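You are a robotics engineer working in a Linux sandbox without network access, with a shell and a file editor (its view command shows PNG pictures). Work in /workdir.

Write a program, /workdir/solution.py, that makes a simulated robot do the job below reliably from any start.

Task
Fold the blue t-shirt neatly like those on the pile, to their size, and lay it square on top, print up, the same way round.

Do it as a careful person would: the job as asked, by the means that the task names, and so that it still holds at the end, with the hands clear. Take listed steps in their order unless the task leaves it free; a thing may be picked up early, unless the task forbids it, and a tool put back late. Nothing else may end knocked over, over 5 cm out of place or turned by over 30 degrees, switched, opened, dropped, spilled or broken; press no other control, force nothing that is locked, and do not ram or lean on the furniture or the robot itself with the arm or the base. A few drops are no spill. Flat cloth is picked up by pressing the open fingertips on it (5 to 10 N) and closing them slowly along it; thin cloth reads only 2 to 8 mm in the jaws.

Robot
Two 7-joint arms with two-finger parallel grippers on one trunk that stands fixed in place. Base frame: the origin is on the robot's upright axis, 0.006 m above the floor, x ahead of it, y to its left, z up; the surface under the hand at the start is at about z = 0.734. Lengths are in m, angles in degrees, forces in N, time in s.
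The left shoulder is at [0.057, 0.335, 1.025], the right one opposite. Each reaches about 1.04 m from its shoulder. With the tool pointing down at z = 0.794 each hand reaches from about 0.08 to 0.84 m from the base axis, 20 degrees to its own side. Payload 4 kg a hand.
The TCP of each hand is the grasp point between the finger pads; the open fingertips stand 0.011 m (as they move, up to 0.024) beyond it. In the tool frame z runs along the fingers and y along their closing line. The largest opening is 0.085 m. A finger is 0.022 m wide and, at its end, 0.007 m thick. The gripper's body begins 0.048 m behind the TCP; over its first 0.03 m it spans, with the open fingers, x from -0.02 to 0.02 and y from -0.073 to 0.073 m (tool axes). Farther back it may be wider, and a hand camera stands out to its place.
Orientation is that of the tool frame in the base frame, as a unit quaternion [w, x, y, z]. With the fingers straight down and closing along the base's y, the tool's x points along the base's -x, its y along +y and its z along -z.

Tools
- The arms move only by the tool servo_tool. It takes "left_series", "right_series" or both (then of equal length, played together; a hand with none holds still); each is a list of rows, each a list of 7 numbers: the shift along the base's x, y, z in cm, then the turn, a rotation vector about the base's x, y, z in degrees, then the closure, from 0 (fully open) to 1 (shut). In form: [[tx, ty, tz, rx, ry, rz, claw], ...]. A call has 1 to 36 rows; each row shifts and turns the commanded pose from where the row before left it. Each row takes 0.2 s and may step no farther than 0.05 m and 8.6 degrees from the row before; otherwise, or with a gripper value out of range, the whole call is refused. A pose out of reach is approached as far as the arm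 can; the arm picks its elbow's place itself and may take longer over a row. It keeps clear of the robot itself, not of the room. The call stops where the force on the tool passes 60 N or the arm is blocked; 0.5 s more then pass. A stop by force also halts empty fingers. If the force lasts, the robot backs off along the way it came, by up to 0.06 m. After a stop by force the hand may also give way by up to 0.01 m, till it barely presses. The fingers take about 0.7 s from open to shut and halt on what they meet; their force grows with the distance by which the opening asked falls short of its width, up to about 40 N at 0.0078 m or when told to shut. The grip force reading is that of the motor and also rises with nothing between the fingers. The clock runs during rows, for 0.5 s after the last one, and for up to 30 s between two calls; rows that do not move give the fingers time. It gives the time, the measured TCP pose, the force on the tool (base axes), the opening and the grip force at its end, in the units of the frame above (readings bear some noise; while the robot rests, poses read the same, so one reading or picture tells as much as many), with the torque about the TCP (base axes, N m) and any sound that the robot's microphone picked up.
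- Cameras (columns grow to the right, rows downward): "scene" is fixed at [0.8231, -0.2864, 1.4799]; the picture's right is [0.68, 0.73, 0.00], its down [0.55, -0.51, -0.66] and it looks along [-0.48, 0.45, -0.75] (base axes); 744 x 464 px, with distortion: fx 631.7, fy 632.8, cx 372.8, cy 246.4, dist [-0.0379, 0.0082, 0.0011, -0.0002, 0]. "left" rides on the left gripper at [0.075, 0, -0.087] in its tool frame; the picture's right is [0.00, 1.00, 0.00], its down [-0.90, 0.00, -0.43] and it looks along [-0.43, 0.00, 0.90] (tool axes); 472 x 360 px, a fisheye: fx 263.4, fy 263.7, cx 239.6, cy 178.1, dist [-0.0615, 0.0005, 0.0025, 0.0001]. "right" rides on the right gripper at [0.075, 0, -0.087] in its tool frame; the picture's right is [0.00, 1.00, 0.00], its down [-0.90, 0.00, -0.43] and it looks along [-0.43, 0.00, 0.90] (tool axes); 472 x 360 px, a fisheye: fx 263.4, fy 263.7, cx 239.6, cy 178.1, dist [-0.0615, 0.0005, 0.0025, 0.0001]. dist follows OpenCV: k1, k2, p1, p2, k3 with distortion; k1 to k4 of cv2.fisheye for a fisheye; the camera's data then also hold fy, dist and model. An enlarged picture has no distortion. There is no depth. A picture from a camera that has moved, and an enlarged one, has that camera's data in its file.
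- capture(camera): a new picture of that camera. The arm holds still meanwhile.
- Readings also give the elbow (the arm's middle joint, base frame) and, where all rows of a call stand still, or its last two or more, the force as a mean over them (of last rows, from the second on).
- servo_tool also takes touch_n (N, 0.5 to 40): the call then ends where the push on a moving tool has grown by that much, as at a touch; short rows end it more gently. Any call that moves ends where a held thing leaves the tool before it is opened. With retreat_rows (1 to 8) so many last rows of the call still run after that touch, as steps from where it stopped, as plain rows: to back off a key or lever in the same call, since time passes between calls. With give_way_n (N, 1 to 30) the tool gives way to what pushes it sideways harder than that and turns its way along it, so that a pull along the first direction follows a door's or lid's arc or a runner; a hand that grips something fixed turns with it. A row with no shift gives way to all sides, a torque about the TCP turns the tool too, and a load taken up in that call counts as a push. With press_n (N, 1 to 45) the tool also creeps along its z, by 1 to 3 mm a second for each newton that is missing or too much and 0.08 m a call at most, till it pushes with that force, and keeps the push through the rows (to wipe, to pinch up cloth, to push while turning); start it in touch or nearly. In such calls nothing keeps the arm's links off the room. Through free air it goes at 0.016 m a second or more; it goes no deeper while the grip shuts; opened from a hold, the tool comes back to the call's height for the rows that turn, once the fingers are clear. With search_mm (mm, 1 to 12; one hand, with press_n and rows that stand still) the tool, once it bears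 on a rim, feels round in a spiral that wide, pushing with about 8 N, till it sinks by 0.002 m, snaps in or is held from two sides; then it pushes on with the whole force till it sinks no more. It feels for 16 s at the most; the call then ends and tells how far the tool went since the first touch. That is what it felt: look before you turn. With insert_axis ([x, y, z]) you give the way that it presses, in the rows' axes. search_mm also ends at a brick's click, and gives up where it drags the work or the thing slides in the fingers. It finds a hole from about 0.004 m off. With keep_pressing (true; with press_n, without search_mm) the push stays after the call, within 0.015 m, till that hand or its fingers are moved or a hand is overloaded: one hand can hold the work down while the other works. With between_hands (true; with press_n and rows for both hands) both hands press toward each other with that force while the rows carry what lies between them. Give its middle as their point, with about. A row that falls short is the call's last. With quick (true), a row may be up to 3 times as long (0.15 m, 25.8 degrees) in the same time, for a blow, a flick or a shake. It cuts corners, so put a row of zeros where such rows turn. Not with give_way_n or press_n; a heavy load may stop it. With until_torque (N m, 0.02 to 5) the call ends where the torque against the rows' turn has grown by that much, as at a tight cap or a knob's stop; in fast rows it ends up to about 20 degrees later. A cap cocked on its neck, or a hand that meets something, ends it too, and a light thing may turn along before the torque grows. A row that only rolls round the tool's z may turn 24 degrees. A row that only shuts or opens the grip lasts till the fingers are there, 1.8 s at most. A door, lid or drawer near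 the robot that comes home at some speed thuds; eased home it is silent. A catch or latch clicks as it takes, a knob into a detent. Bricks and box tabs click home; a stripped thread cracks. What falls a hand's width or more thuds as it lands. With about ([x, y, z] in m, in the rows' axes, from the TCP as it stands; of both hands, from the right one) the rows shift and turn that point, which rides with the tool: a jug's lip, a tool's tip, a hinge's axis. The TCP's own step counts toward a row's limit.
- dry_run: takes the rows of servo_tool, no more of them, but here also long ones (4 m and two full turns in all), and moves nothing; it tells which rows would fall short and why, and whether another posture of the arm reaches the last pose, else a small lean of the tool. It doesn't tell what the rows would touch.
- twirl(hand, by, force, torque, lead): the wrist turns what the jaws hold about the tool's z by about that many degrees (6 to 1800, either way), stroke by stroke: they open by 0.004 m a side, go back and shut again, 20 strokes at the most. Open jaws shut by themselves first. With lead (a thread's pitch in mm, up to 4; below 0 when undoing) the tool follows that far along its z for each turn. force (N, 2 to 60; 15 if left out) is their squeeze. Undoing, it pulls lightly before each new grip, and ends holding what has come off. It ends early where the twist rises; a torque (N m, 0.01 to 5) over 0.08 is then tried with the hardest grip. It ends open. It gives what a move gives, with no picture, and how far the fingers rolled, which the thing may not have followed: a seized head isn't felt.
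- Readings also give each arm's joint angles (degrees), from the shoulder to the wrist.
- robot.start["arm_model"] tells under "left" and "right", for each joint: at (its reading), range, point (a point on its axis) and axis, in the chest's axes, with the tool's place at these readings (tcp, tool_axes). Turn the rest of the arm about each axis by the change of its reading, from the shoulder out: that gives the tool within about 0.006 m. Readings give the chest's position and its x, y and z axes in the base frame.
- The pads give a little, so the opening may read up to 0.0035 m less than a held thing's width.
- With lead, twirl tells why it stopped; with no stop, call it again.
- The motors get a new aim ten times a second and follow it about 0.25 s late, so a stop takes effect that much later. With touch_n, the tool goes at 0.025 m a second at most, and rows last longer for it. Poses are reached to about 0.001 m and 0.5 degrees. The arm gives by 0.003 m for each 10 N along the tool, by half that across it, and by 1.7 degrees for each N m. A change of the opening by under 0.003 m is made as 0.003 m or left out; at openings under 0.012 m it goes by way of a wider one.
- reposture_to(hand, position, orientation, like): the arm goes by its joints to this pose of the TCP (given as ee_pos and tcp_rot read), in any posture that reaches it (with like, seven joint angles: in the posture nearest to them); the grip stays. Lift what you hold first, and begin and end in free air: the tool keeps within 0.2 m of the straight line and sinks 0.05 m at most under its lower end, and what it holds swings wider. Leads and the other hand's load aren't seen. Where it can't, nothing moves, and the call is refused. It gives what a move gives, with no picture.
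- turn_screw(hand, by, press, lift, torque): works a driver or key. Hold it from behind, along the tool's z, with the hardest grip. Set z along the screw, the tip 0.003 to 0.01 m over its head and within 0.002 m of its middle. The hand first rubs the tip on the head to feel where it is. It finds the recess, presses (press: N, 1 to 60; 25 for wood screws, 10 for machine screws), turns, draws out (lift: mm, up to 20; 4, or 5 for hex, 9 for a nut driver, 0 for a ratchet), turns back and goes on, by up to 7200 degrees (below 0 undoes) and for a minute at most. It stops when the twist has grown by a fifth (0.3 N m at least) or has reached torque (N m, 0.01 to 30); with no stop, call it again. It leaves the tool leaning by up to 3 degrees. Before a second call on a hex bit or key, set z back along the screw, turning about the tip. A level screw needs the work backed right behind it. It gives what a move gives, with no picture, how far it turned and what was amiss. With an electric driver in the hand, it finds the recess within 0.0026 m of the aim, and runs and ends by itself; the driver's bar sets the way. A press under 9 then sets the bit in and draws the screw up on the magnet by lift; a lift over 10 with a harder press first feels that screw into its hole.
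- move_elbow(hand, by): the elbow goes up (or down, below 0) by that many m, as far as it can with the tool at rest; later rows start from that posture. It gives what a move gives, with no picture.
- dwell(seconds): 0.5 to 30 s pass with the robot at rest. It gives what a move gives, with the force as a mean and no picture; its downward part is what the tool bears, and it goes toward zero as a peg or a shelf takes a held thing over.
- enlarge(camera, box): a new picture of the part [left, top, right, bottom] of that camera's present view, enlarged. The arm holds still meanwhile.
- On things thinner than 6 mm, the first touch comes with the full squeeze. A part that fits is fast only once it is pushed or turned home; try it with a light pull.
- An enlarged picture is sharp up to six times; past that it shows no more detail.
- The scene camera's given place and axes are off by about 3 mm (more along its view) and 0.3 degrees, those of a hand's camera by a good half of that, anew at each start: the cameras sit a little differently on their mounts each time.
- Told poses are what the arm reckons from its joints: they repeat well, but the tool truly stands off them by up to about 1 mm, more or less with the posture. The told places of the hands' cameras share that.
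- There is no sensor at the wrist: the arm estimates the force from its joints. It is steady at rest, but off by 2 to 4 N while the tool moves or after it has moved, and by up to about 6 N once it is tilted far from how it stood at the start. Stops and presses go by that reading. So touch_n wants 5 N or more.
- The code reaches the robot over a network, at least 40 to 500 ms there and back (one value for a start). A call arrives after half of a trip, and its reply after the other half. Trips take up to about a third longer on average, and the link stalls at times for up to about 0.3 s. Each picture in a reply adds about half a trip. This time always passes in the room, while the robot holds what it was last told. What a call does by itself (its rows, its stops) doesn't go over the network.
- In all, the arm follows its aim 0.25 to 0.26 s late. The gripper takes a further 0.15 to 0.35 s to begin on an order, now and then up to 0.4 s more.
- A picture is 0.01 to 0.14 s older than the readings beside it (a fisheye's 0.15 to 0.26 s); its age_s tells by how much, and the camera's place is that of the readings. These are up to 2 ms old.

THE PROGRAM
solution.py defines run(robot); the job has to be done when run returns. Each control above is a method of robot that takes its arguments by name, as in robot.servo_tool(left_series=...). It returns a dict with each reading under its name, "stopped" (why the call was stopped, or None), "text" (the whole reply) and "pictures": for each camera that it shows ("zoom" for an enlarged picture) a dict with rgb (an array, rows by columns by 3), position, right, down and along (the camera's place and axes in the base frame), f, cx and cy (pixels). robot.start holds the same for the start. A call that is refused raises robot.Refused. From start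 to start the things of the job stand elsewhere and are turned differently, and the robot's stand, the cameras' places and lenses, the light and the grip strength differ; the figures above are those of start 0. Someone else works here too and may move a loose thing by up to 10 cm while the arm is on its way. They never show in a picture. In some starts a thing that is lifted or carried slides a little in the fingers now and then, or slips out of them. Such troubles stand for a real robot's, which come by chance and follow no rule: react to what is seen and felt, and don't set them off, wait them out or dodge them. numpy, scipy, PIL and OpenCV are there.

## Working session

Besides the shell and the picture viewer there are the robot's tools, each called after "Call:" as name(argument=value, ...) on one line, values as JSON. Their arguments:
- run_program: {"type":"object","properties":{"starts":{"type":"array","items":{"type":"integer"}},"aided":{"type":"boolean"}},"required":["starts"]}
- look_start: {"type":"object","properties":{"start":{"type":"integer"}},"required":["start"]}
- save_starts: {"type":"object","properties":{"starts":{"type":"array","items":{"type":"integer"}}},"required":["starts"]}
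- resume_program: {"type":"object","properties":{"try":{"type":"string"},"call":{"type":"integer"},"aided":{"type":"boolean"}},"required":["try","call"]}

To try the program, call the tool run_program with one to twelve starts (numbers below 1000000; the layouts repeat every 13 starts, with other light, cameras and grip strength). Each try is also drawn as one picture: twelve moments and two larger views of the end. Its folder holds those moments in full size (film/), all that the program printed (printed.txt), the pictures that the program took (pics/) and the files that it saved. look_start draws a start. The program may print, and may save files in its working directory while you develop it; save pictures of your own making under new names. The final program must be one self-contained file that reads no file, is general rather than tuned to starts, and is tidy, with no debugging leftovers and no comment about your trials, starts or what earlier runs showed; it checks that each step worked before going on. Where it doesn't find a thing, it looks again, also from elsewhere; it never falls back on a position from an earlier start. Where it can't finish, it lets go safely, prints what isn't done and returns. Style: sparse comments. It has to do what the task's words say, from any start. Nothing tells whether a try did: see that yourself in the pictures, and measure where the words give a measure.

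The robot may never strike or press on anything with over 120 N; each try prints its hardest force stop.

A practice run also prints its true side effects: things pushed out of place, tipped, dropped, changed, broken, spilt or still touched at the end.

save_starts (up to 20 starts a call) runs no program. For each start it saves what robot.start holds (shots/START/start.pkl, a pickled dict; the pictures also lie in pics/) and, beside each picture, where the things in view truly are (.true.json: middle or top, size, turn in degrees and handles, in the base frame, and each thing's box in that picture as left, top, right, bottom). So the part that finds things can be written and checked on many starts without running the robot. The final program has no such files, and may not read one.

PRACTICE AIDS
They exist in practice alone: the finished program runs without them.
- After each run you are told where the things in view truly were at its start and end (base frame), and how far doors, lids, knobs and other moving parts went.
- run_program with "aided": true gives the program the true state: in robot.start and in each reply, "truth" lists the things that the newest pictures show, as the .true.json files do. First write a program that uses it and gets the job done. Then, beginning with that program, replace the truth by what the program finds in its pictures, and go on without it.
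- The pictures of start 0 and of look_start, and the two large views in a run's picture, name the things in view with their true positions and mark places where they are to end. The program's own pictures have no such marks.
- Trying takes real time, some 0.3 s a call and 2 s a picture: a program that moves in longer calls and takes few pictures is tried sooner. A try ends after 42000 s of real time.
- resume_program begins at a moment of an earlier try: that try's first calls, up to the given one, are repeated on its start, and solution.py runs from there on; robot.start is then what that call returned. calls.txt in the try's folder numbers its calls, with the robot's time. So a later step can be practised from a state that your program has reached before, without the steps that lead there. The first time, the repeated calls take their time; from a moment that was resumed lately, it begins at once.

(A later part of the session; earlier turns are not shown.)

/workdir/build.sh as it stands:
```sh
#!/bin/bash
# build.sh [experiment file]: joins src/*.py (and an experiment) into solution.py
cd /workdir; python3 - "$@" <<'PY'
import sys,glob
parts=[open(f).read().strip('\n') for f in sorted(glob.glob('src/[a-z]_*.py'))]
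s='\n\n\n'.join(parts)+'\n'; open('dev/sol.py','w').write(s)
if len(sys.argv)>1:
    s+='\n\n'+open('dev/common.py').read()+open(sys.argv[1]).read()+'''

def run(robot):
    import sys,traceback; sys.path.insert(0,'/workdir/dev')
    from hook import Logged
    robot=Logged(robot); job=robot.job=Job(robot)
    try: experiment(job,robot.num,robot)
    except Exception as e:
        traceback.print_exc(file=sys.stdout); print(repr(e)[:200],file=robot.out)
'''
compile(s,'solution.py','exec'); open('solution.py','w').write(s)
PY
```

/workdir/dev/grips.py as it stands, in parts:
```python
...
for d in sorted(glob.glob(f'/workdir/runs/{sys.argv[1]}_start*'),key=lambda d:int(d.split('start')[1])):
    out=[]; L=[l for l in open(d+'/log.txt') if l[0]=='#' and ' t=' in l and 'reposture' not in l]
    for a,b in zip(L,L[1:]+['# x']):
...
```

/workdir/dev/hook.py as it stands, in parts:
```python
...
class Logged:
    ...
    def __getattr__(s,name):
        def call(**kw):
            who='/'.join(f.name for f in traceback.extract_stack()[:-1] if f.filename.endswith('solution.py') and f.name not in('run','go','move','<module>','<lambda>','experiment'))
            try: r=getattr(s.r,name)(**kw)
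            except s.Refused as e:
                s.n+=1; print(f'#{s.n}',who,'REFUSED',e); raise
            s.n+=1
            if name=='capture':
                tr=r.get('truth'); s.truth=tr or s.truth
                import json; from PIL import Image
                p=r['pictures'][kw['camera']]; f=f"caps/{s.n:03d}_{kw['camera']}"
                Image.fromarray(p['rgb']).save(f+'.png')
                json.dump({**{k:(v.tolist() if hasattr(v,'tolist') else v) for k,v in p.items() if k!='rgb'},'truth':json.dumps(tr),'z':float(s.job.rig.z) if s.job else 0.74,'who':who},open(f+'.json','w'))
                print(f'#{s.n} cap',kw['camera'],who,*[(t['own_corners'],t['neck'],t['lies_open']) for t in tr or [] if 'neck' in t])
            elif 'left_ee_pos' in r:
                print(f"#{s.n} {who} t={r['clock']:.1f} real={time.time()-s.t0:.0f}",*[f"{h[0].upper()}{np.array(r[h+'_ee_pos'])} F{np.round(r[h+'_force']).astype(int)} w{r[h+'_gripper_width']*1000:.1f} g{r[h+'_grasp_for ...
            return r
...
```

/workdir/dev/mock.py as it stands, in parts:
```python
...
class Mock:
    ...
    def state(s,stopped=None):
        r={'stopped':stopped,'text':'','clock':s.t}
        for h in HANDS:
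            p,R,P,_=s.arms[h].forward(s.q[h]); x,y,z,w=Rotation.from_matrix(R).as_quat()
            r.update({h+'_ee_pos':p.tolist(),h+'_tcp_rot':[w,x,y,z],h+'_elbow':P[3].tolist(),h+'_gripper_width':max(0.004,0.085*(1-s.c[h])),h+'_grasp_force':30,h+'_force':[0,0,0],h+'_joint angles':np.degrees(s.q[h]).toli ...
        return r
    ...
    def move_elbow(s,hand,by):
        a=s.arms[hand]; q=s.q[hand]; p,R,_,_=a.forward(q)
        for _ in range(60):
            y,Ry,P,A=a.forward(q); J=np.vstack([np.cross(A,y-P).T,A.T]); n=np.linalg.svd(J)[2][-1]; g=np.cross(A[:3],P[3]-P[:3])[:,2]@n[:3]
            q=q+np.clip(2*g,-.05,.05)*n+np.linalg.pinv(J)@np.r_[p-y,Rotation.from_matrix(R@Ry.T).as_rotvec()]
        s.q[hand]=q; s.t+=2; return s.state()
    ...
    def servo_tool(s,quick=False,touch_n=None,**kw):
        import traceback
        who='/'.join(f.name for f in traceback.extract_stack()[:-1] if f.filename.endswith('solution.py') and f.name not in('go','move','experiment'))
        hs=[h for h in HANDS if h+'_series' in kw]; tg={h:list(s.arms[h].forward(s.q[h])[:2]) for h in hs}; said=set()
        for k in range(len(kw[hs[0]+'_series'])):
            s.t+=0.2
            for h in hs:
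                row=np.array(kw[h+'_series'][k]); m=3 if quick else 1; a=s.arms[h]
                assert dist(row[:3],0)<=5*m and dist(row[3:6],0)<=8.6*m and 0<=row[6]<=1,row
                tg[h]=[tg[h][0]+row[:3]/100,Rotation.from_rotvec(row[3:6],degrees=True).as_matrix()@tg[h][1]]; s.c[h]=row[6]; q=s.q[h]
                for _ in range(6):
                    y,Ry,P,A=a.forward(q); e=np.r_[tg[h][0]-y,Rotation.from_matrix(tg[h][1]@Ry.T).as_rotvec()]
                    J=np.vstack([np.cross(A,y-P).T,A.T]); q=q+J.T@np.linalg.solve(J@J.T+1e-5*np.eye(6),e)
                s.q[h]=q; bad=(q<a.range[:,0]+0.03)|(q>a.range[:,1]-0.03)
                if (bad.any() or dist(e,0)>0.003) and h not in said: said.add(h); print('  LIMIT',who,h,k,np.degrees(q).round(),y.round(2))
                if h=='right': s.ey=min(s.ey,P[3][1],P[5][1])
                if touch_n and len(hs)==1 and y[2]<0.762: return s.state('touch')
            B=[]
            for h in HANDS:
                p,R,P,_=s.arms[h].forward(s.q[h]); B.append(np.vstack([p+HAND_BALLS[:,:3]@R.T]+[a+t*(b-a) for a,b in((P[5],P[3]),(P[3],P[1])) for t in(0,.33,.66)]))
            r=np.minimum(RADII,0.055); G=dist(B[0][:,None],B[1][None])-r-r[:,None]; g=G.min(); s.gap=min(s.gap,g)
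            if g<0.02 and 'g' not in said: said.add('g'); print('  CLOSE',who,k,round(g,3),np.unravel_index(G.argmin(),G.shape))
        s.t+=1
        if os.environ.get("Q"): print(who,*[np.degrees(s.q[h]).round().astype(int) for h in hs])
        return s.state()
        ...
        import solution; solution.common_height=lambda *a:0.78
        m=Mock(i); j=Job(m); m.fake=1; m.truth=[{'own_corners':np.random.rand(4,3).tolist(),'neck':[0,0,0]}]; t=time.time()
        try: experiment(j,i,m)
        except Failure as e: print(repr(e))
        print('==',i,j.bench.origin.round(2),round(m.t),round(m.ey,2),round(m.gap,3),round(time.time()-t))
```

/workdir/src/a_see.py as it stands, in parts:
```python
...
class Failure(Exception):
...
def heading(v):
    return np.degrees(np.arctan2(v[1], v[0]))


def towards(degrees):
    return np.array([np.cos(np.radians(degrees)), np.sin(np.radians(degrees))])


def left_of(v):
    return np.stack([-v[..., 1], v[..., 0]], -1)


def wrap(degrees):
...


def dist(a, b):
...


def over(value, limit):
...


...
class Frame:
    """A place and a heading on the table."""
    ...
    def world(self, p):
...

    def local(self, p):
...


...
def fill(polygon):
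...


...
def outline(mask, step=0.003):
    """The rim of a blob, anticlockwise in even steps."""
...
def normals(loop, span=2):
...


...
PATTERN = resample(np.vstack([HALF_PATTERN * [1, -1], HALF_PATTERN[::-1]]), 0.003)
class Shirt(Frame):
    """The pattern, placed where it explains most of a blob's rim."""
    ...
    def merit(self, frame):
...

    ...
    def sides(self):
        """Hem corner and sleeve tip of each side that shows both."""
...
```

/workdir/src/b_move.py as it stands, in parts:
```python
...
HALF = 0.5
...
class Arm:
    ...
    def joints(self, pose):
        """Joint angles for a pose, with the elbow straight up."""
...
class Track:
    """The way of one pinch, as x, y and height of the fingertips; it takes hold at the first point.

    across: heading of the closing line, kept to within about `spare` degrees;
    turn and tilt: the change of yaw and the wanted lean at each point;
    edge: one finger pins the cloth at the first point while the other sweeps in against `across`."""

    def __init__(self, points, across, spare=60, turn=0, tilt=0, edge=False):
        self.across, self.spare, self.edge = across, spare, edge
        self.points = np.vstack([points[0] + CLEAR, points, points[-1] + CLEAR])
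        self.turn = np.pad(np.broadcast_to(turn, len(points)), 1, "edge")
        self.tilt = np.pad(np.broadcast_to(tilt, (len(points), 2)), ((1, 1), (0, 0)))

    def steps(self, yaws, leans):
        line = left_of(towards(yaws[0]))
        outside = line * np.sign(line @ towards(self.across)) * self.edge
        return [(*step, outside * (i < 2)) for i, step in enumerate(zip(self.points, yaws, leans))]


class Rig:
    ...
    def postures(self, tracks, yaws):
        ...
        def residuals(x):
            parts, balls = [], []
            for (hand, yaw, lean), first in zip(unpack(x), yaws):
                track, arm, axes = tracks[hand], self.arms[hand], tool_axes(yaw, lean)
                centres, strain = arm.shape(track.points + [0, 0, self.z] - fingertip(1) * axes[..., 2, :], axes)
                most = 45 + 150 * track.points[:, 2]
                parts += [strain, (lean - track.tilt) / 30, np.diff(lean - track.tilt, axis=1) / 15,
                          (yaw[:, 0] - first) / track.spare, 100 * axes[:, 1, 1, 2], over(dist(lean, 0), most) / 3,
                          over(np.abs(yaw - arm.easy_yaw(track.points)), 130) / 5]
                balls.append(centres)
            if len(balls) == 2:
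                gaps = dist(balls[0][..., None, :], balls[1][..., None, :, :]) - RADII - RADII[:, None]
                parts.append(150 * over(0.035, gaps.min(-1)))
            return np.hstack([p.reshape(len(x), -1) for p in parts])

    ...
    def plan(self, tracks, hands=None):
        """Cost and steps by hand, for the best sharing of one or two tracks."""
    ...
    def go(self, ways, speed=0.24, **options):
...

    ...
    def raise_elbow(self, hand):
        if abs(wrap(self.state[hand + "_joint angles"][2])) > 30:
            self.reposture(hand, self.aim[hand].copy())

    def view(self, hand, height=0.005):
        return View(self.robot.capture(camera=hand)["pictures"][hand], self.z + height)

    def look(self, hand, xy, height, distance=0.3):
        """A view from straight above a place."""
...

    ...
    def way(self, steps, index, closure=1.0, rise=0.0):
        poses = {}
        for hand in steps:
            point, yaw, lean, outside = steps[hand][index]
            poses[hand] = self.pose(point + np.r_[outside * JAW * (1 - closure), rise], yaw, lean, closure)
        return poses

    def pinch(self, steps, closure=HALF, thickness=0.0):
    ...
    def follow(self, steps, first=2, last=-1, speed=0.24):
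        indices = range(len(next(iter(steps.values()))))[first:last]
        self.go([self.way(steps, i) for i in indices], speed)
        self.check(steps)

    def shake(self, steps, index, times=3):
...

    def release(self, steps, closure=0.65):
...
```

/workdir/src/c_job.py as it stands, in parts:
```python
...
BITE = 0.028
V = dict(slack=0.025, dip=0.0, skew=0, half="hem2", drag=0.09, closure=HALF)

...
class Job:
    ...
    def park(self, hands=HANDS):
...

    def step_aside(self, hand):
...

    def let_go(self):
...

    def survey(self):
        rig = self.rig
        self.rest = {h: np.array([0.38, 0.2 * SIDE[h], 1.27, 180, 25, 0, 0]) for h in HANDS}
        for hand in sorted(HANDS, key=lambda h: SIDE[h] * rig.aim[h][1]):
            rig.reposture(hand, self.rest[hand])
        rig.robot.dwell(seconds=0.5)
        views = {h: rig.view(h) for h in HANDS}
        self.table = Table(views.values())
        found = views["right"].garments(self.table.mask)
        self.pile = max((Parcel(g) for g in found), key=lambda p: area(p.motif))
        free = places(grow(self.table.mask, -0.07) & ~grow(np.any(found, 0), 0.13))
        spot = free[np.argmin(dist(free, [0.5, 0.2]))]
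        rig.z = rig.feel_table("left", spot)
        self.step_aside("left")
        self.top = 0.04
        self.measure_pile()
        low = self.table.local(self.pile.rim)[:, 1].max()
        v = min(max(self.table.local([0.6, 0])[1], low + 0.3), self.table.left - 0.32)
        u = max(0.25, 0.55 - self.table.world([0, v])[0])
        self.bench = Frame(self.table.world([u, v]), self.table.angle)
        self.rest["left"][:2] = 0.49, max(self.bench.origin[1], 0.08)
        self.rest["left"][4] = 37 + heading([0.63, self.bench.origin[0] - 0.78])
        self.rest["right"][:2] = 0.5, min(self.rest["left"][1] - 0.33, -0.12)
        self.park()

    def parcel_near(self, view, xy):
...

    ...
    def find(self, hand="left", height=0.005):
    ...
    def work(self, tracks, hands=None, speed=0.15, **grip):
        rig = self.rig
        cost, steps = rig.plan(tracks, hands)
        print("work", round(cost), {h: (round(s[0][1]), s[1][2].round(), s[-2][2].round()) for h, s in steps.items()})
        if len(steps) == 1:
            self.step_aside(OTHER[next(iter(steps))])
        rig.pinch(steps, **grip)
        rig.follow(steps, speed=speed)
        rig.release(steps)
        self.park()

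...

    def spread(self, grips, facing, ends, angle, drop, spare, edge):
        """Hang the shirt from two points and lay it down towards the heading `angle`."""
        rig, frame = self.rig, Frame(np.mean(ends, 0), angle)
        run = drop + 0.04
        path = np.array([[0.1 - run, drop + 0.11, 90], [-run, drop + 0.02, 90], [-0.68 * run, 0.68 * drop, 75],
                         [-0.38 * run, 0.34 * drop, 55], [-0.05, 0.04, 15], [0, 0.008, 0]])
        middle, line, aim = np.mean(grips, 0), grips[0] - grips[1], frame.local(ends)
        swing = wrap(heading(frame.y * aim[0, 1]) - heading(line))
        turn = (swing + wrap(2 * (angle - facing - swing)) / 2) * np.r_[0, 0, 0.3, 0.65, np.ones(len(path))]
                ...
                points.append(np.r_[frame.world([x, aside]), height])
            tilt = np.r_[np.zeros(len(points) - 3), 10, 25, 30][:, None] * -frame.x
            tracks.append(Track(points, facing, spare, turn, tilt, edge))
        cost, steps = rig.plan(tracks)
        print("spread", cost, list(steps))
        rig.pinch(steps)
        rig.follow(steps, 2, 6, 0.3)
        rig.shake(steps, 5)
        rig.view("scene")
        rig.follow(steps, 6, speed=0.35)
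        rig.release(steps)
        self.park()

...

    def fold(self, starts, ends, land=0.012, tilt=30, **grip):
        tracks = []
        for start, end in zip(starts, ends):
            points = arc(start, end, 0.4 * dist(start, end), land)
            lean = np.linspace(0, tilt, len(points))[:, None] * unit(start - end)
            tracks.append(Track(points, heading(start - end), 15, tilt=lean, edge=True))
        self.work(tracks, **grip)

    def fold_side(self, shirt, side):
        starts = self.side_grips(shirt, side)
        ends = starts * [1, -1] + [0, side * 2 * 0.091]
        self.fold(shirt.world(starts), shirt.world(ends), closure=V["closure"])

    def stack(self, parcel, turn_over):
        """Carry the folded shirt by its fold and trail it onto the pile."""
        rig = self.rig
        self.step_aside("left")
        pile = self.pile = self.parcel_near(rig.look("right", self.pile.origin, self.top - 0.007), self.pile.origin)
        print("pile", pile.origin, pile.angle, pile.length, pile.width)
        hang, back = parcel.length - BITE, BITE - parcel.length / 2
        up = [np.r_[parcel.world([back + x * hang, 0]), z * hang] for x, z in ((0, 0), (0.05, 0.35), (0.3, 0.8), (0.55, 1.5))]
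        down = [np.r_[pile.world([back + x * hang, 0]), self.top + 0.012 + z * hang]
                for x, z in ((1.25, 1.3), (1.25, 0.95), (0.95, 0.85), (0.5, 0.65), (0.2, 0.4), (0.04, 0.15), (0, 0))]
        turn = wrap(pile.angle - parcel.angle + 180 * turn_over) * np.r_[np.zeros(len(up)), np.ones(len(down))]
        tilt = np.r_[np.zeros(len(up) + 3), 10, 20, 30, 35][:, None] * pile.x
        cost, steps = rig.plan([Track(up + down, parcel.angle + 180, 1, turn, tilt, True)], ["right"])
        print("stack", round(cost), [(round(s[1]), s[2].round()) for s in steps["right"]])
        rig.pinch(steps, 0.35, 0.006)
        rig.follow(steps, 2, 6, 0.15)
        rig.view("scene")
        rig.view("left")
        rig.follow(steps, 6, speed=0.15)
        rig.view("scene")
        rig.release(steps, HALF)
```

View /workdir/v/m.png

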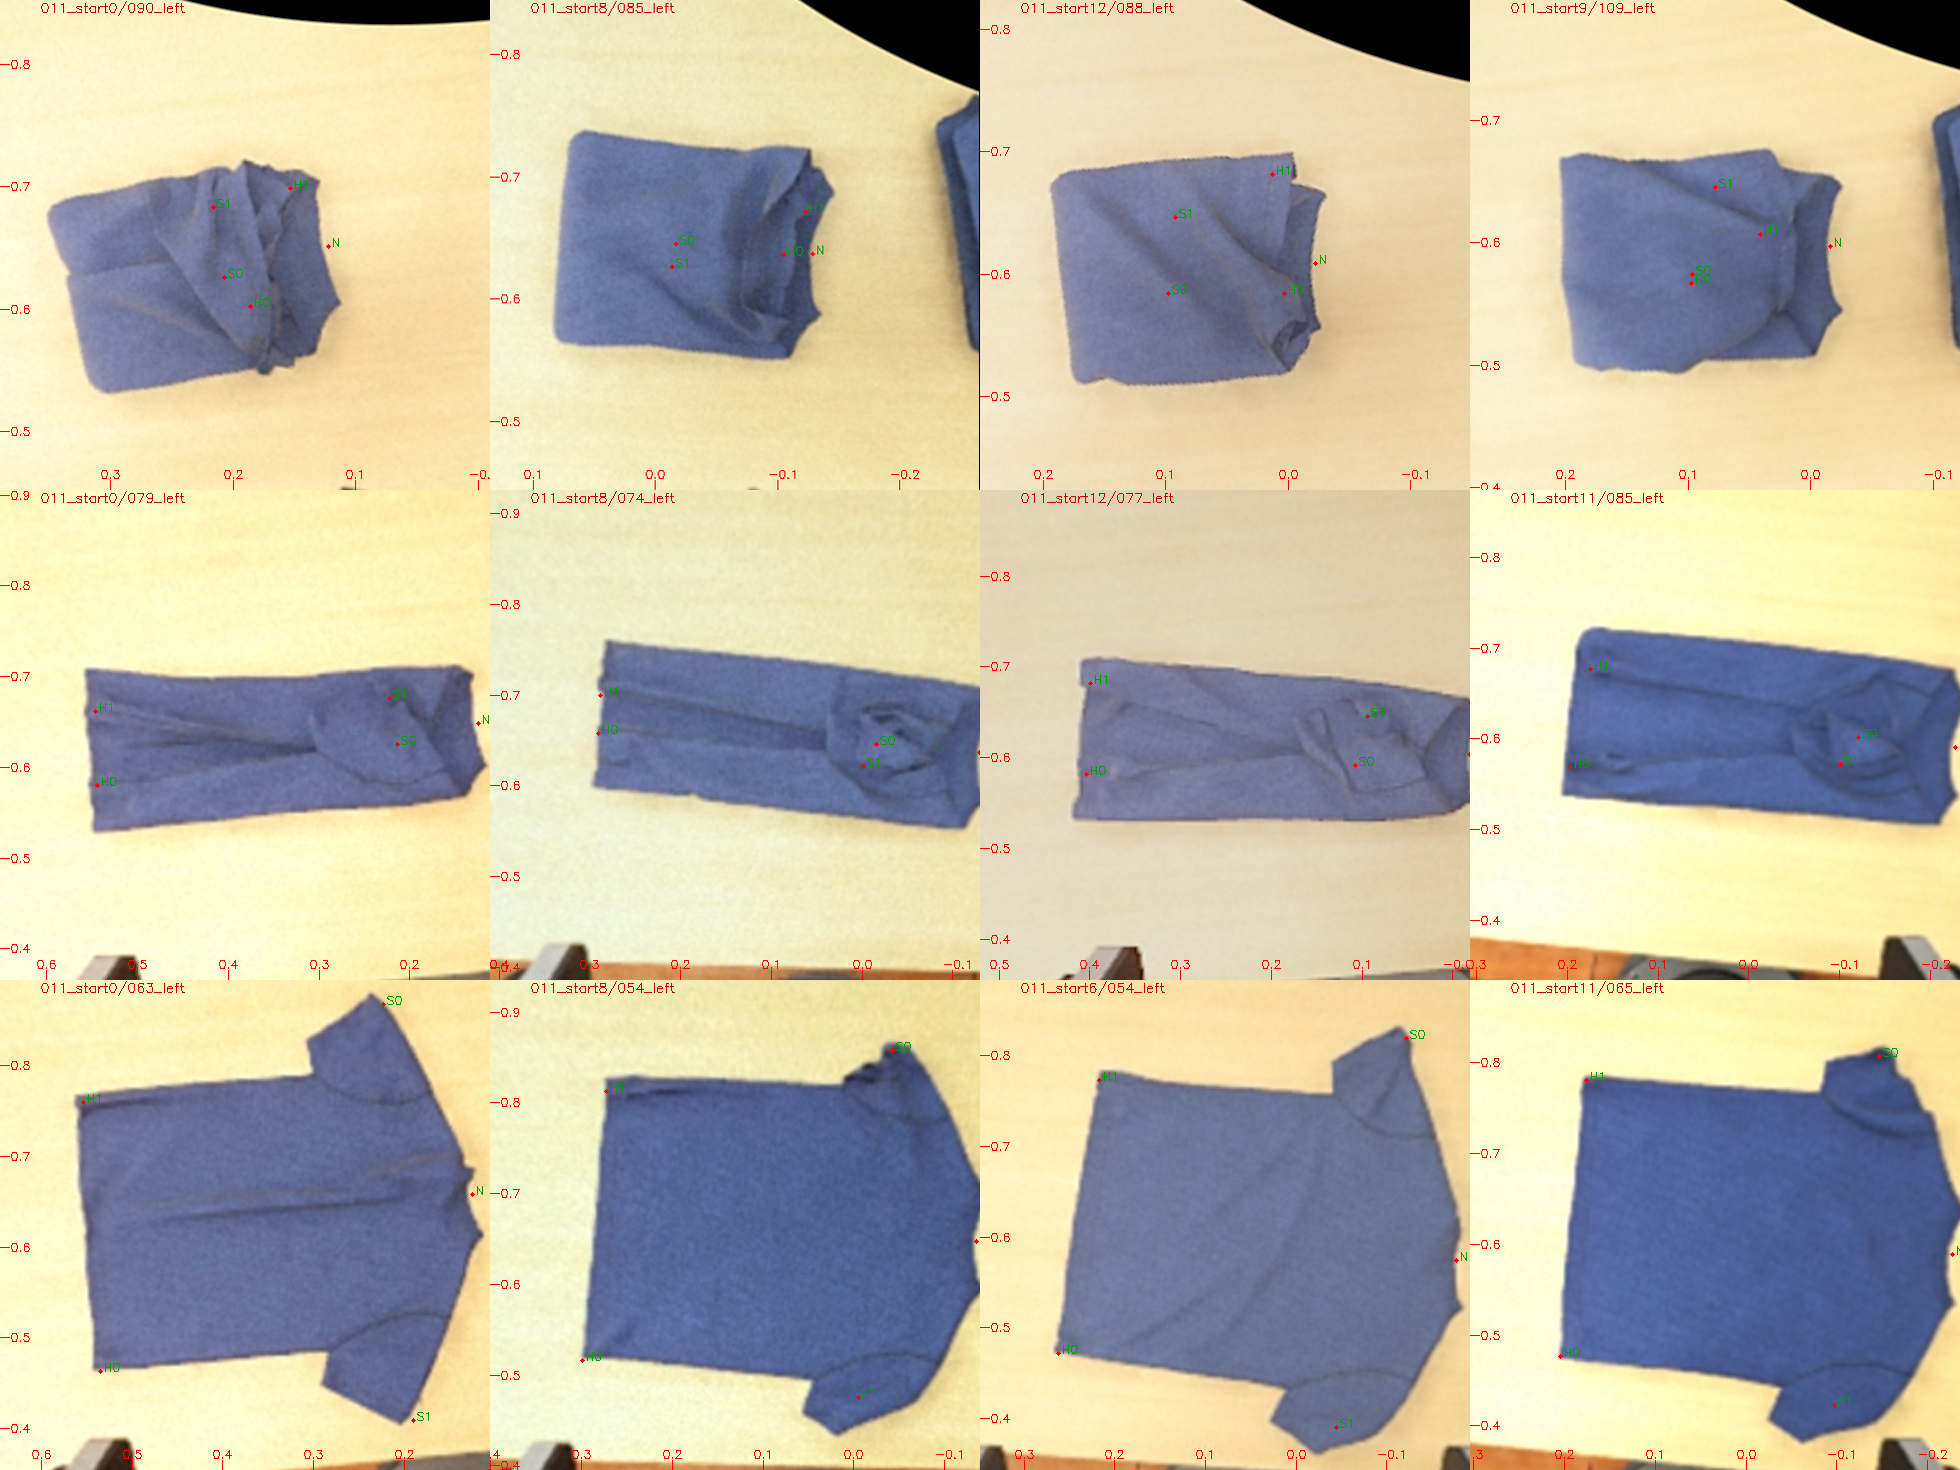

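```bash
cd /workdir && python3 - <<'E'
import re
p='src/b_move.py'; s=open(p).read()
s=s.replace('''the other sweeps in against `across`."""

    def __init__(self, points, across, spare=60, turn=0, tilt=0, edge=False):
        self.across, self.spare, self.edge = across, spare, edge
''','''the other sweeps in against `across`;
    dip: slope of the closing line that lets the sweeping finger reach the lowest layer."""

    def __init__(self, points, across, spare=60, turn=0, tilt=0, edge=False, dip=0):
        self.across, self.spare, self.edge, self.dip = across, spare, edge, dip
''')
s=s.replace('''    def steps(self, yaws, leans):
        line = left_of(towards(yaws[0]))
        outside = line * np.sign(line @ towards(self.across)) * self.edge
''','''    def sweeper(self, yaw):
        return np.sign(left_of(towards(yaw)) @ towards(self.across)) * self.edge

    def steps(self, yaws, leans):
        outside = left_of(towards(yaws[0])) * self.sweeper(yaws[0])
''')
s=s.replace('''                most = 45 + 150 * track.points[:, 2]
''','''                most = 45 + 150 * track.points[:, 2]
                slope = axes[:, 1, 1, 2] + track.sweeper(first) * np.sin(np.radians(track.dip))
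''').replace("100 * axes[:, 1, 1, 2],","100 * slope,")
open(p,'w').write(s)

p='src/c_job.py'; s=open(p).read()
s=s.replace('V = dict(slack=0.025, dip=0.0, skew=0, half="hem2", drag=0.09, closure=HALF)','V = dict(slack=-0.005, diag=0, low=0.17, bite=0.028, closure=HALF, shake=0)')
s=s.replace("low + 0.3)","low + 0.285)").replace("u = max(0.25, 0.55","u = max(0.265, 0.52")
a=s.index("    def spread(self"); b=s.index("    def fold(self")
s=s[:a]+'''    def path_over_edge(self, goal, drop, low):
        """Rows of distance, height and slope of the cloth: down past the table's edge and in over it."""
        edge = -self.table.local(goal)[0]
        out = max(edge - 0.07, 0.165 - goal[0])
        return np.array([[edge + 0.12, drop + 0.11, 90], [out, drop + 0.05, 90], [out, low, 90],
                         [edge + 0.1, 0.75 * low, 50], [-0.06, 0.04, 10], [0, 0.008, 0]])

    def spread(self, grips, facing, ends, angle, path, spare, edge):
        """Hang the shirt from two points and lay it down towards the heading `angle`."""
        rig, frame = self.rig, Frame(np.mean(ends, 0), angle)
        middle, line, aim = np.mean(grips, 0), grips[0] - grips[1], frame.local(ends)
        swing = wrap(heading(frame.y * aim[0, 1]) - heading(line))
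        turn = (swing + wrap(2 * (angle - facing - swing)) / 2) * np.r_[0, 0, 0.3, 0.65, np.ones(len(path))]
        tracks = []
        for side, grip, (ahead, aside) in zip((1, -1), grips, aim):
            points = [np.r_[grip, 0]]
            for share, height in ((0, 0.1), (0.3, 0.45 * path[0, 1]), (0.65, 0.72 * path[0, 1])):
                centre = middle + share * (frame.world([path[0, 0], 0]) - middle)
                half = (1 - share) * dist(line, 0) / 2 + share * abs(aside)
                points.append(np.r_[centre + side * half * towards(heading(line) + share * swing), height + share * ahead])
            for x, height, slope in path:
                x, height = np.array([x, height]) + ahead * towards(slope)
                points.append(np.r_[frame.world([x, aside]), height])
            tilt = np.r_[np.zeros(len(points) - 3), 15, 25, 30][:, None] * -frame.x
            tracks.append(Track(points, facing, spare, turn, tilt, edge))
        cost, steps = rig.plan(tracks)
        print("spread", round(cost), list(steps))
        rig.pinch(steps)
        rig.follow(steps, 2, 6, 0.3)
        rig.shake(steps, 5)
        rig.follow(steps, 6, 9)
        rig.view("scene")
        rig.follow(steps, 9)
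        rig.release(steps)
        self.park()

    def spread_by_ends(self, shirt):
        rim, bonus = shirt.rim, 0.0003 * shirt.sharpness
        spans = dist(rim[:, None], rim) + bonus + bonus[:, None]
        ends = sorted(np.unravel_index(spans.argmax(), spans.shape), key=lambda i: -rim[i, 1])
        grips = rim[ends] - 0.016 * normals(rim, 8)[ends]
        half = (dist(*grips) - V["slack"]) / 2
        if V["diag"] == 0:
            goal = Frame(self.bench.world([0.09, 0.03]), self.bench.angle)
            path, angle = self.path_over_edge(goal.origin, 0.28, 0.12), goal.angle
        else:
            goal, drop = Frame(self.bench.world([-0.16, 0.03]), self.bench.angle + 8), 0.28
            run, angle = drop + 0.04, goal.angle + 180
            path = np.array([[0.1 - run, drop + 0.11, 90], [-run, drop + 0.02, 90], [-0.68 * run, 0.68 * drop, 75],
                             [-0.38 * run, 0.34 * drop, 55], [-0.05, 0.04, 15], [0, 0.008, 0]])
        self.spread(grips, heading(grips[0] - grips[1]) - 90, goal.world([[0, half], [0, -half]]), angle, path, 40, False)

    def side_grips(self, shirt, side):
        return shirt.local(shirt.sides()[side]) + [[0.018, -side * V["bite"]], [-0.006, -side * V["bite"]]]

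    def spread_by_side(self, shirt):
        """The held side ends far from the robot, so the near side turns the shirt over."""
        turn_over = shirt.motif.any() or shirt.openness < 0.75
        side = max(shirt.sides(), key=lambda s: s * shirt.y[0] * (-1 if turn_over else 1))
        grips = shirt.world(self.side_grips(shirt, side))
        ends = self.bench.world(np.array([[0.14, 0.195], [0.215, -0.118]]) * [1, np.sign(-shirt.x @ self.bench.y)])
        self.spread(grips, heading(side * shirt.y), ends, self.bench.angle,
                    self.path_over_edge(ends.mean(0), 0.42, V["low"]), 15, True)

    def flatten(self):
        last, hangs = None, 0
        for _ in range(6):
            shirt = Shirt(self.find())
            body = np.abs(PATTERN[:, 1]) < 0.17
            shoulders = body & (PATTERN[:, 0] > 0.3)
            print("shirt", round(shirt.openness, 2), round(shirt.merit(shirt), 2), shirt.motif.any(), len(shirt.sides()),
                  np.array([shirt.gaps[m].max() for m in (shoulders, body & ~shoulders, PATTERN[:, 1] > 0.17, PATTERN[:, 1] < -0.17)]))
            if shirt.openness > 0.85 and len(shirt.sides()) == 2 and not shirt.motif.any():
                if (shirt.gaps[body].max() < 0.018 and shirt.gaps.max() < 0.03) or hangs > 1:
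                    return shirt
            if shirt.openness > 0.47 and shirt.sides():
                last = self.spread_by_side
                hangs += 1
            elif dist(shirt.rim[:, None], shirt.rim).max() > 0.38 and last != self.spread_by_ends:
                last = self.spread_by_ends
            else:
                last = self.draw_out
            try:
                last(shirt)
            except Slipped:
                print("SLIPPED")
                self.let_go()
        raise Failure("the shirt could not be spread flat")

'''+s[b:]
s=s.replace("land=0.012, tilt=30, **grip","land=0.012, tilt=30, dip=0, **grip").replace("tilt=lean, edge=True))","tilt=lean, edge=True, dip=dip))")
s=s.replace("ends = starts * [1, -1] + [0, side * 2 * 0.091]","ends = starts * [1, -1] + [[0, side * 0.184], [0, side * 0.208]]")
s=s.replace('''    def stack(self, parcel, turn_over):''','''    def fold_in_half(self, shirt):
        p = shirt.local(outline(self.find(height=0.008)))
        hem, neck = np.median(p[(abs(p[:, 1]) < 0.06) & (p[:, 0] < 0.1), 0]), p[:, 0].max()
        edges = lambda a, b: np.array([np.median(p[(p[:, 0] > a) & (p[:, 0] < b) & (s * p[:, 1] > 0), 1]) for s in (1, -1)])
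        low, high = edges(0.015, 0.05), edges(0.33, 0.38)
        print("strip", round(hem, 3), round(neck, 3), low, edges(0.18, 0.24), high)
        starts = np.c_[np.full(2, hem + V["bite"]), low + [-0.016, 0.016]]
        ends = starts * [-1, 1] + [2 * (neck - 0.224) - 0.012, high.mean() - low.mean()]
        self.fold(shirt.world(starts), shirt.world(ends), land=0.022, dip=10, thickness=0.001)
        return Frame(shirt.world([neck - 0.112, high.mean()]), shirt.angle)

    def stack(self, parcel):''')
s=s.replace("180 * turn_over)","180)").replace("1, turn, tilt, True)]","1, turn, tilt, True, 14)]").replace("rig.pinch(steps, 0.35, 0.006)","rig.pinch(steps, 0.45, 0.002)")
s=s.replace("pile.world([back + x * hang, 0])","pile.world([back - 0.011 + x * hang, 0])")
s=s.replace('''        rig.view("scene")
        rig.view("left")
''','''        if V["shake"]:
            rig.go([rig.way(steps, 5, rise=rise) for rise in (0.045, 0) * 3])
        rig.view("left")
''').replace('''        rig.view("scene")
        rig.release(steps, HALF)''','''        rig.release(steps, HALF)''').replace(''', [(round(s[1]), s[2].round()) for s in steps["right"]])''',''', steps["right"][1][2].round(), steps["right"][-2][2].round())''')
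open(p,'w').write(s)
E
cat > dev/e4.py <<'E'
def experiment(job,n,robot):
    k=n%13; fake='fake' in vars(robot)
    V.update(diag=k%2,low=[0.17,0.27][k%3==2],bite=[0.028,0.022][k//2%2],closure=[0.5,0.58][k//2%2],shake=k//4%2); print(V)
    job.survey(); print(job.rig.z,job.bench.origin); B=job.bench
    if fake:
        job.spread_by_ends(Shirt(fill(B.world([[-0.13,0.21],[0,0.15],[0,-0.1],[-0.03,-0.25],[-0.13,-0.1]]))))
        F=Frame(B.world([0.0,0.21]),B.angle-90); job.find=lambda *a,**k:fill(F.world(PATTERN)); shirt=Shirt(job.find())
        job.spread_by_side(shirt); job.find=lambda *a,**k:fill(F.world(np.clip(PATTERN,[-1,-0.09],[1,0.09])))
    else: shirt=job.flatten()
    job.fold_side(shirt,1); job.find(); job.fold_side(shirt,-1)
    G=job.fold_in_half(shirt)
    job.step_aside('right'); v=job.rig.look('left',G.origin,0.012)
    P=job.parcel_near(v,G.origin); print('parcel',G.local(P.origin),round(wrap(2*(P.angle-G.angle))/2,1),np.array([P.length,P.width,P.fullness]))
    if fake: Frame.__init__(P,G.origin,G.angle); P.length=0.225
    if abs(wrap(P.angle-G.angle))>90: Frame.__init__(P,P.origin,P.angle+180)
    job.stack(P)
    job.rig.look('right',job.pile.origin,job.top+0.012); job.park(); job.rig.view('right'); job.rig.view('scene')
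E
./build.sh dev/e4.py && python3 dev/mock.py 2>&1 | grep -v "^offsets\|^pile\|^0.7\|^parcel\|^strip\|^{\|^work\|^stack\|^spread" | cut -c1-200
```

```text
  CLOSE fold_in_half/fold/work/pinch 8 0.019 (0, 2)
  CLOSE fold_in_half/fold/work/pinch 0 0.02 (0, 2)
== 0 [0.63 0.24] 156 -0.4 0.019 3
== 1 [0.52 0.  ] 154 -0.54 0.034 3
== 2 [0.59 0.01] 155 -0.56 0.026 3
== 3 [0.62 0.11] 152 -0.51 0.023 4
  LIMIT stack/follow right 14 [  49.   28.   27.  122.   33.   18. -173.] [ 0.5  -0.22  0.86]
  LIMIT stack/release right 0 [  72.   44.   50.  131.   38.   -1. -191.] [ 0.48 -0.21  0.82]
== 4 [0.58 0.14] 158 -0.4 0.022 4
== 5 [0.58 0.  ] 156 -0.59 0.029 4
== 6 [0.61 0.01] 156 -0.58 0.027 4
  LIMIT stack/follow right 17 [  67.   44.   48.  128.   27.   -2. -176.] [ 0.51 -0.21  0.81]
  LIMIT stack/release right 0 [  68.   44.   48.  128.   27.   -2. -176.] [ 0.51 -0.21  0.82]
== 7 [0.72 0.14] 158 -0.47 0.034 4
== 8 [0.66 0.06] 155 -0.51 0.033 3
== 9 [0.6  0.18] 154 -0.4 0.024 4
== 10 [0.63 0.  ] 157 -0.81 0.028 4
== 11 [ 0.61 -0.  ] 154 -0.63 0.025 4
```

```bash
cd /workdir && for s in 0 1 3 4 5 6 7 8 9 10 11 12; do echo -n "$s:$(grep -o ' e-0\.[0-9]*' runs/011_start$s/log.txt | sort -u | tail -1) "; done; echo; grep -l move_elbow runs/*/calls.txt | head -3; grep -h -A1 -B1 "move_elbow\|raise_elbow" runs/005_start2/log.txt | head -8 | cut -c1-170
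python3 - <<'E'
p='/workdir/dev/mock.py'; s=open(p).read()
s=s.replace("if h=='right': s.ey=min(s.ey,P[3][1],P[5][1])","if h=='right' and hasattr(s.job,'table'):\n                    w=s.job.table.local(P[[3,5],:2])[:,1].min()-s.job.table.right\n                    if w<s.ey: s.ey=w; s.eyw=who+str(k)")
s=s.replace("s.ey=0;","s.ey=9;").replace("m.fake=1;","m.fake=1; m.job=j;").replace("round(m.ey,2),","'wall',round(m.ey,2),m.eyw,round(j.table.world([0,j.table.right])[1],2),")
open(p,'w').write(s)
E
python3 dev/mock.py 2>&1 | grep "^==" | cut -c1-200
```

```text
0: e-0.40 1: e-0.37 3: e-0.51 4: e-0.37 5: e-0.46 6: e-0.52 7: e-0.37 8: e-0.51 9: e-0.38 10: e-0.49 11: e-0.51 12: e-0.41 
== 0 [0.63 0.24] 156 wall 0.13 step_aside2 -0.53 0.019 3
== 1 [0.52 0.  ] 154 wall 0.05 fold_in_half/fold/work/release4 -0.59 0.034 3
== 2 [0.59 0.01] 155 wall -0.02 fold_in_half/fold/work/release4 -0.54 0.026 3
== 3 [0.62 0.11] 152 wall 0.08 stack/follow17 -0.59 0.023 3
== 4 [0.58 0.14] 158 wall 0.16 step_aside2 -0.54 0.022 3
== 5 [0.58 0.  ] 156 wall 0.03 fold_in_half/fold/work/release4 -0.62 0.029 3
== 6 [0.61 0.01] 156 wall 0.09 fold_in_half/fold/work/release4 -0.67 0.027 4
== 7 [0.72 0.14] 158 wall 0.12 fold_in_half/fold/work/release4 -0.59 0.034 4
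== 8 [0.66 0.06] 155 wall 0.13 fold_in_half/fold/work/release4 -0.64 0.033 3
== 9 [0.6  0.18] 154 wall 0.1 step_aside2 -0.5 0.024 4
== 10 [0.63 0.  ] 157 wall 0.08 stack/release4 -0.89 0.028 3
== 11 [ 0.61 -0.  ] 154 wall 0.03 stack/follow17 -0.68 0.025 3
```

```bash
cd /workdir && python3 - <<'E'
p='src/b_move.py'; s=open(p).read()
s=s.replace('''    def view(self, hand, height''','''    def ease_elbow(self, hand):
        """Raises the elbow with the tool at rest."""
        if abs(wrap(self.state[hand + "_joint angles"][2])) > 20:
            try:
                self.state = self.robot.move_elbow(hand=hand, by=0.15)
            except self.robot.Refused:
                pass

    def view(self, hand, height''')
s=s.replace('''[first:last]
        self.go(''','''[first:last]
        for hand in steps:
            self.ease_elbow(hand)
        self.go(''')
open(p,'w').write(s)
p='src/c_job.py'; s=open(p).read()
s=s.replace('''        rig.follow(steps, speed=speed)
''','''        rig.follow(steps, 2, 6, speed)
        rig.follow(steps, 6, speed=speed)
''')
s=s.replace('''        rig.follow(steps, 6, speed=0.15)
''','''        rig.follow(steps, 6, 9, 0.15)
        rig.follow(steps, 9, speed=0.15)
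''')
open(p,'w').write(s)
p='src/b_move.py'; s=open(p).read()
s=s.replace('''        for hand in steps:
            self.ease_elbow(hand)''','''        for hand in steps if first > 2 else ():
            self.ease_elbow(hand)''')
open(p,'w').write(s)
p='dev/hook.py'; s=open(p).read()
s=s.replace(''' g{r[h+'_grasp_force']:.0f}"''',''' g{r[h+'_grasp_force']:.0f} q{r[h+'_joint angles'][2]:.0f},{r[h+'_joint angles'][6]:.0f}"''')
open(p,'w').write(s)
p='dev/grips.py'; s=open(p).read()
s=s.replace("and 'reposture' not in l","and 'reposture' not in l and 'elbow' not in l")
open(p,'w').write(s)
E
./build.sh dev/e4.py && python3 dev/mock.py 2>&1 | grep "^==\|LIMIT\|Error" | cut -c1-200
```

```text
  LIMIT look left 3 [  10.   25.  -14.   75. -173.  -66.  175.] [0.59 0.15 1.05]
  LIMIT stack/step_aside left 0 [   2.   20.  -14.   78. -177.  -67.  181.] [0.58 0.21 1.09]
  LIMIT park left 0 [ -32.   14.   -4.   57. -198.  -90.  206.] [0.54 0.49 1.25]
== 0 [0.63 0.24] 166 wall 0.13 step_aside2 -0.53 0.019 3
== 1 [0.52 0.  ] 166 wall 0.08 fold_in_half/fold/work/release3 -0.59 0.034 3
== 2 [0.59 0.01] 165 wall -0.01 fold_in_half/fold/work/follow5 -0.54 0.026 4
== 3 [0.62 0.11] 166 wall 0.08 stack/follow7 -0.59 0.023 4
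  LIMIT stack/follow right 5 [  60.   33.   37.  126.   36.   11. -182.] [ 0.49 -0.22  0.84]
  LIMIT stack/release right 0 [  72.   44.   50.  131.   36.   -1. -190.] [ 0.48 -0.21  0.82]
== 4 [0.58 0.14] 170 wall 0.16 step_aside2 -0.54 0.022 4
== 5 [0.58 0.  ] 168 wall 0.04 fold_in_half/fold/work/release3 -0.62 0.029 4
== 6 [0.61 0.01] 170 wall 0.11 fold_in_half/fold/work/follow5 -0.67 0.03 4
  LIMIT stack/follow right 7 [  67.   44.   48.  128.   25.   -2. -174.] [ 0.51 -0.21  0.81]
  LIMIT stack/release right 0 [  67.   44.   48.  128.   25.   -2. -174.] [ 0.51 -0.21  0.82]
== 7 [0.72 0.14] 168 wall 0.12 fold_in_half/fold/work/release4 -0.59 0.034 4
== 8 [0.66 0.06] 169 wall 0.18 stack/follow7 -0.64 0.033 4
== 9 [0.6  0.18] 164 wall 0.1 step_aside2 -0.5 0.024 4
== 10 [0.63 0.  ] 163 wall 0.08 stack/release4 -0.89 0.028 4
== 11 [ 0.61 -0.  ] 164 wall 0.03 stack/follow7 -0.68 0.029 4
```

```bash
cd /workdir && python3 - <<'E'
p='src/b_move.py'; s=open(p).read()
s=s.replace('''        if abs(wrap(self.state[hand + "_joint angles"][2])) > 30:
''','''        joints = wrap(np.array(self.state[hand + "_joint angles"]))
        if abs(joints[2]) > 30 or joints[5] < -20:
''')
open(p,'w').write(s)
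p='src/c_job.py'; s=open(p).read()
s=s.replace('''        rig.follow(steps, 2, 6, speed)
        rig.follow(steps, 6, speed=speed)
''','''        stops = (2, 5, 7, -1) if dist(*tracks[0].points[[0, -1]]) > 0.3 else (2, -1)
        for first, last in zip(stops, stops[1:]):
            rig.follow(steps, first, last, speed)
''')
open(p,'w').write(s)
E
./build.sh dev/e4.py && python3 dev/mock.py 0 2 5 2>&1 | grep "^==\|LIMIT\|Error" | cut -c1-200
```

```text
== 0 [0.63 0.24] 165 wall 0.13 step_aside2 -0.53 0.019 4
== 2 [0.59 0.01] 164 wall 0.11 fold_in_half/fold/work/follow5 -0.54 0.026 4
== 5 [0.58 0.  ] 167 wall 0.03 fold_in_half/fold/work/follow2 -0.62 0.029 4
```

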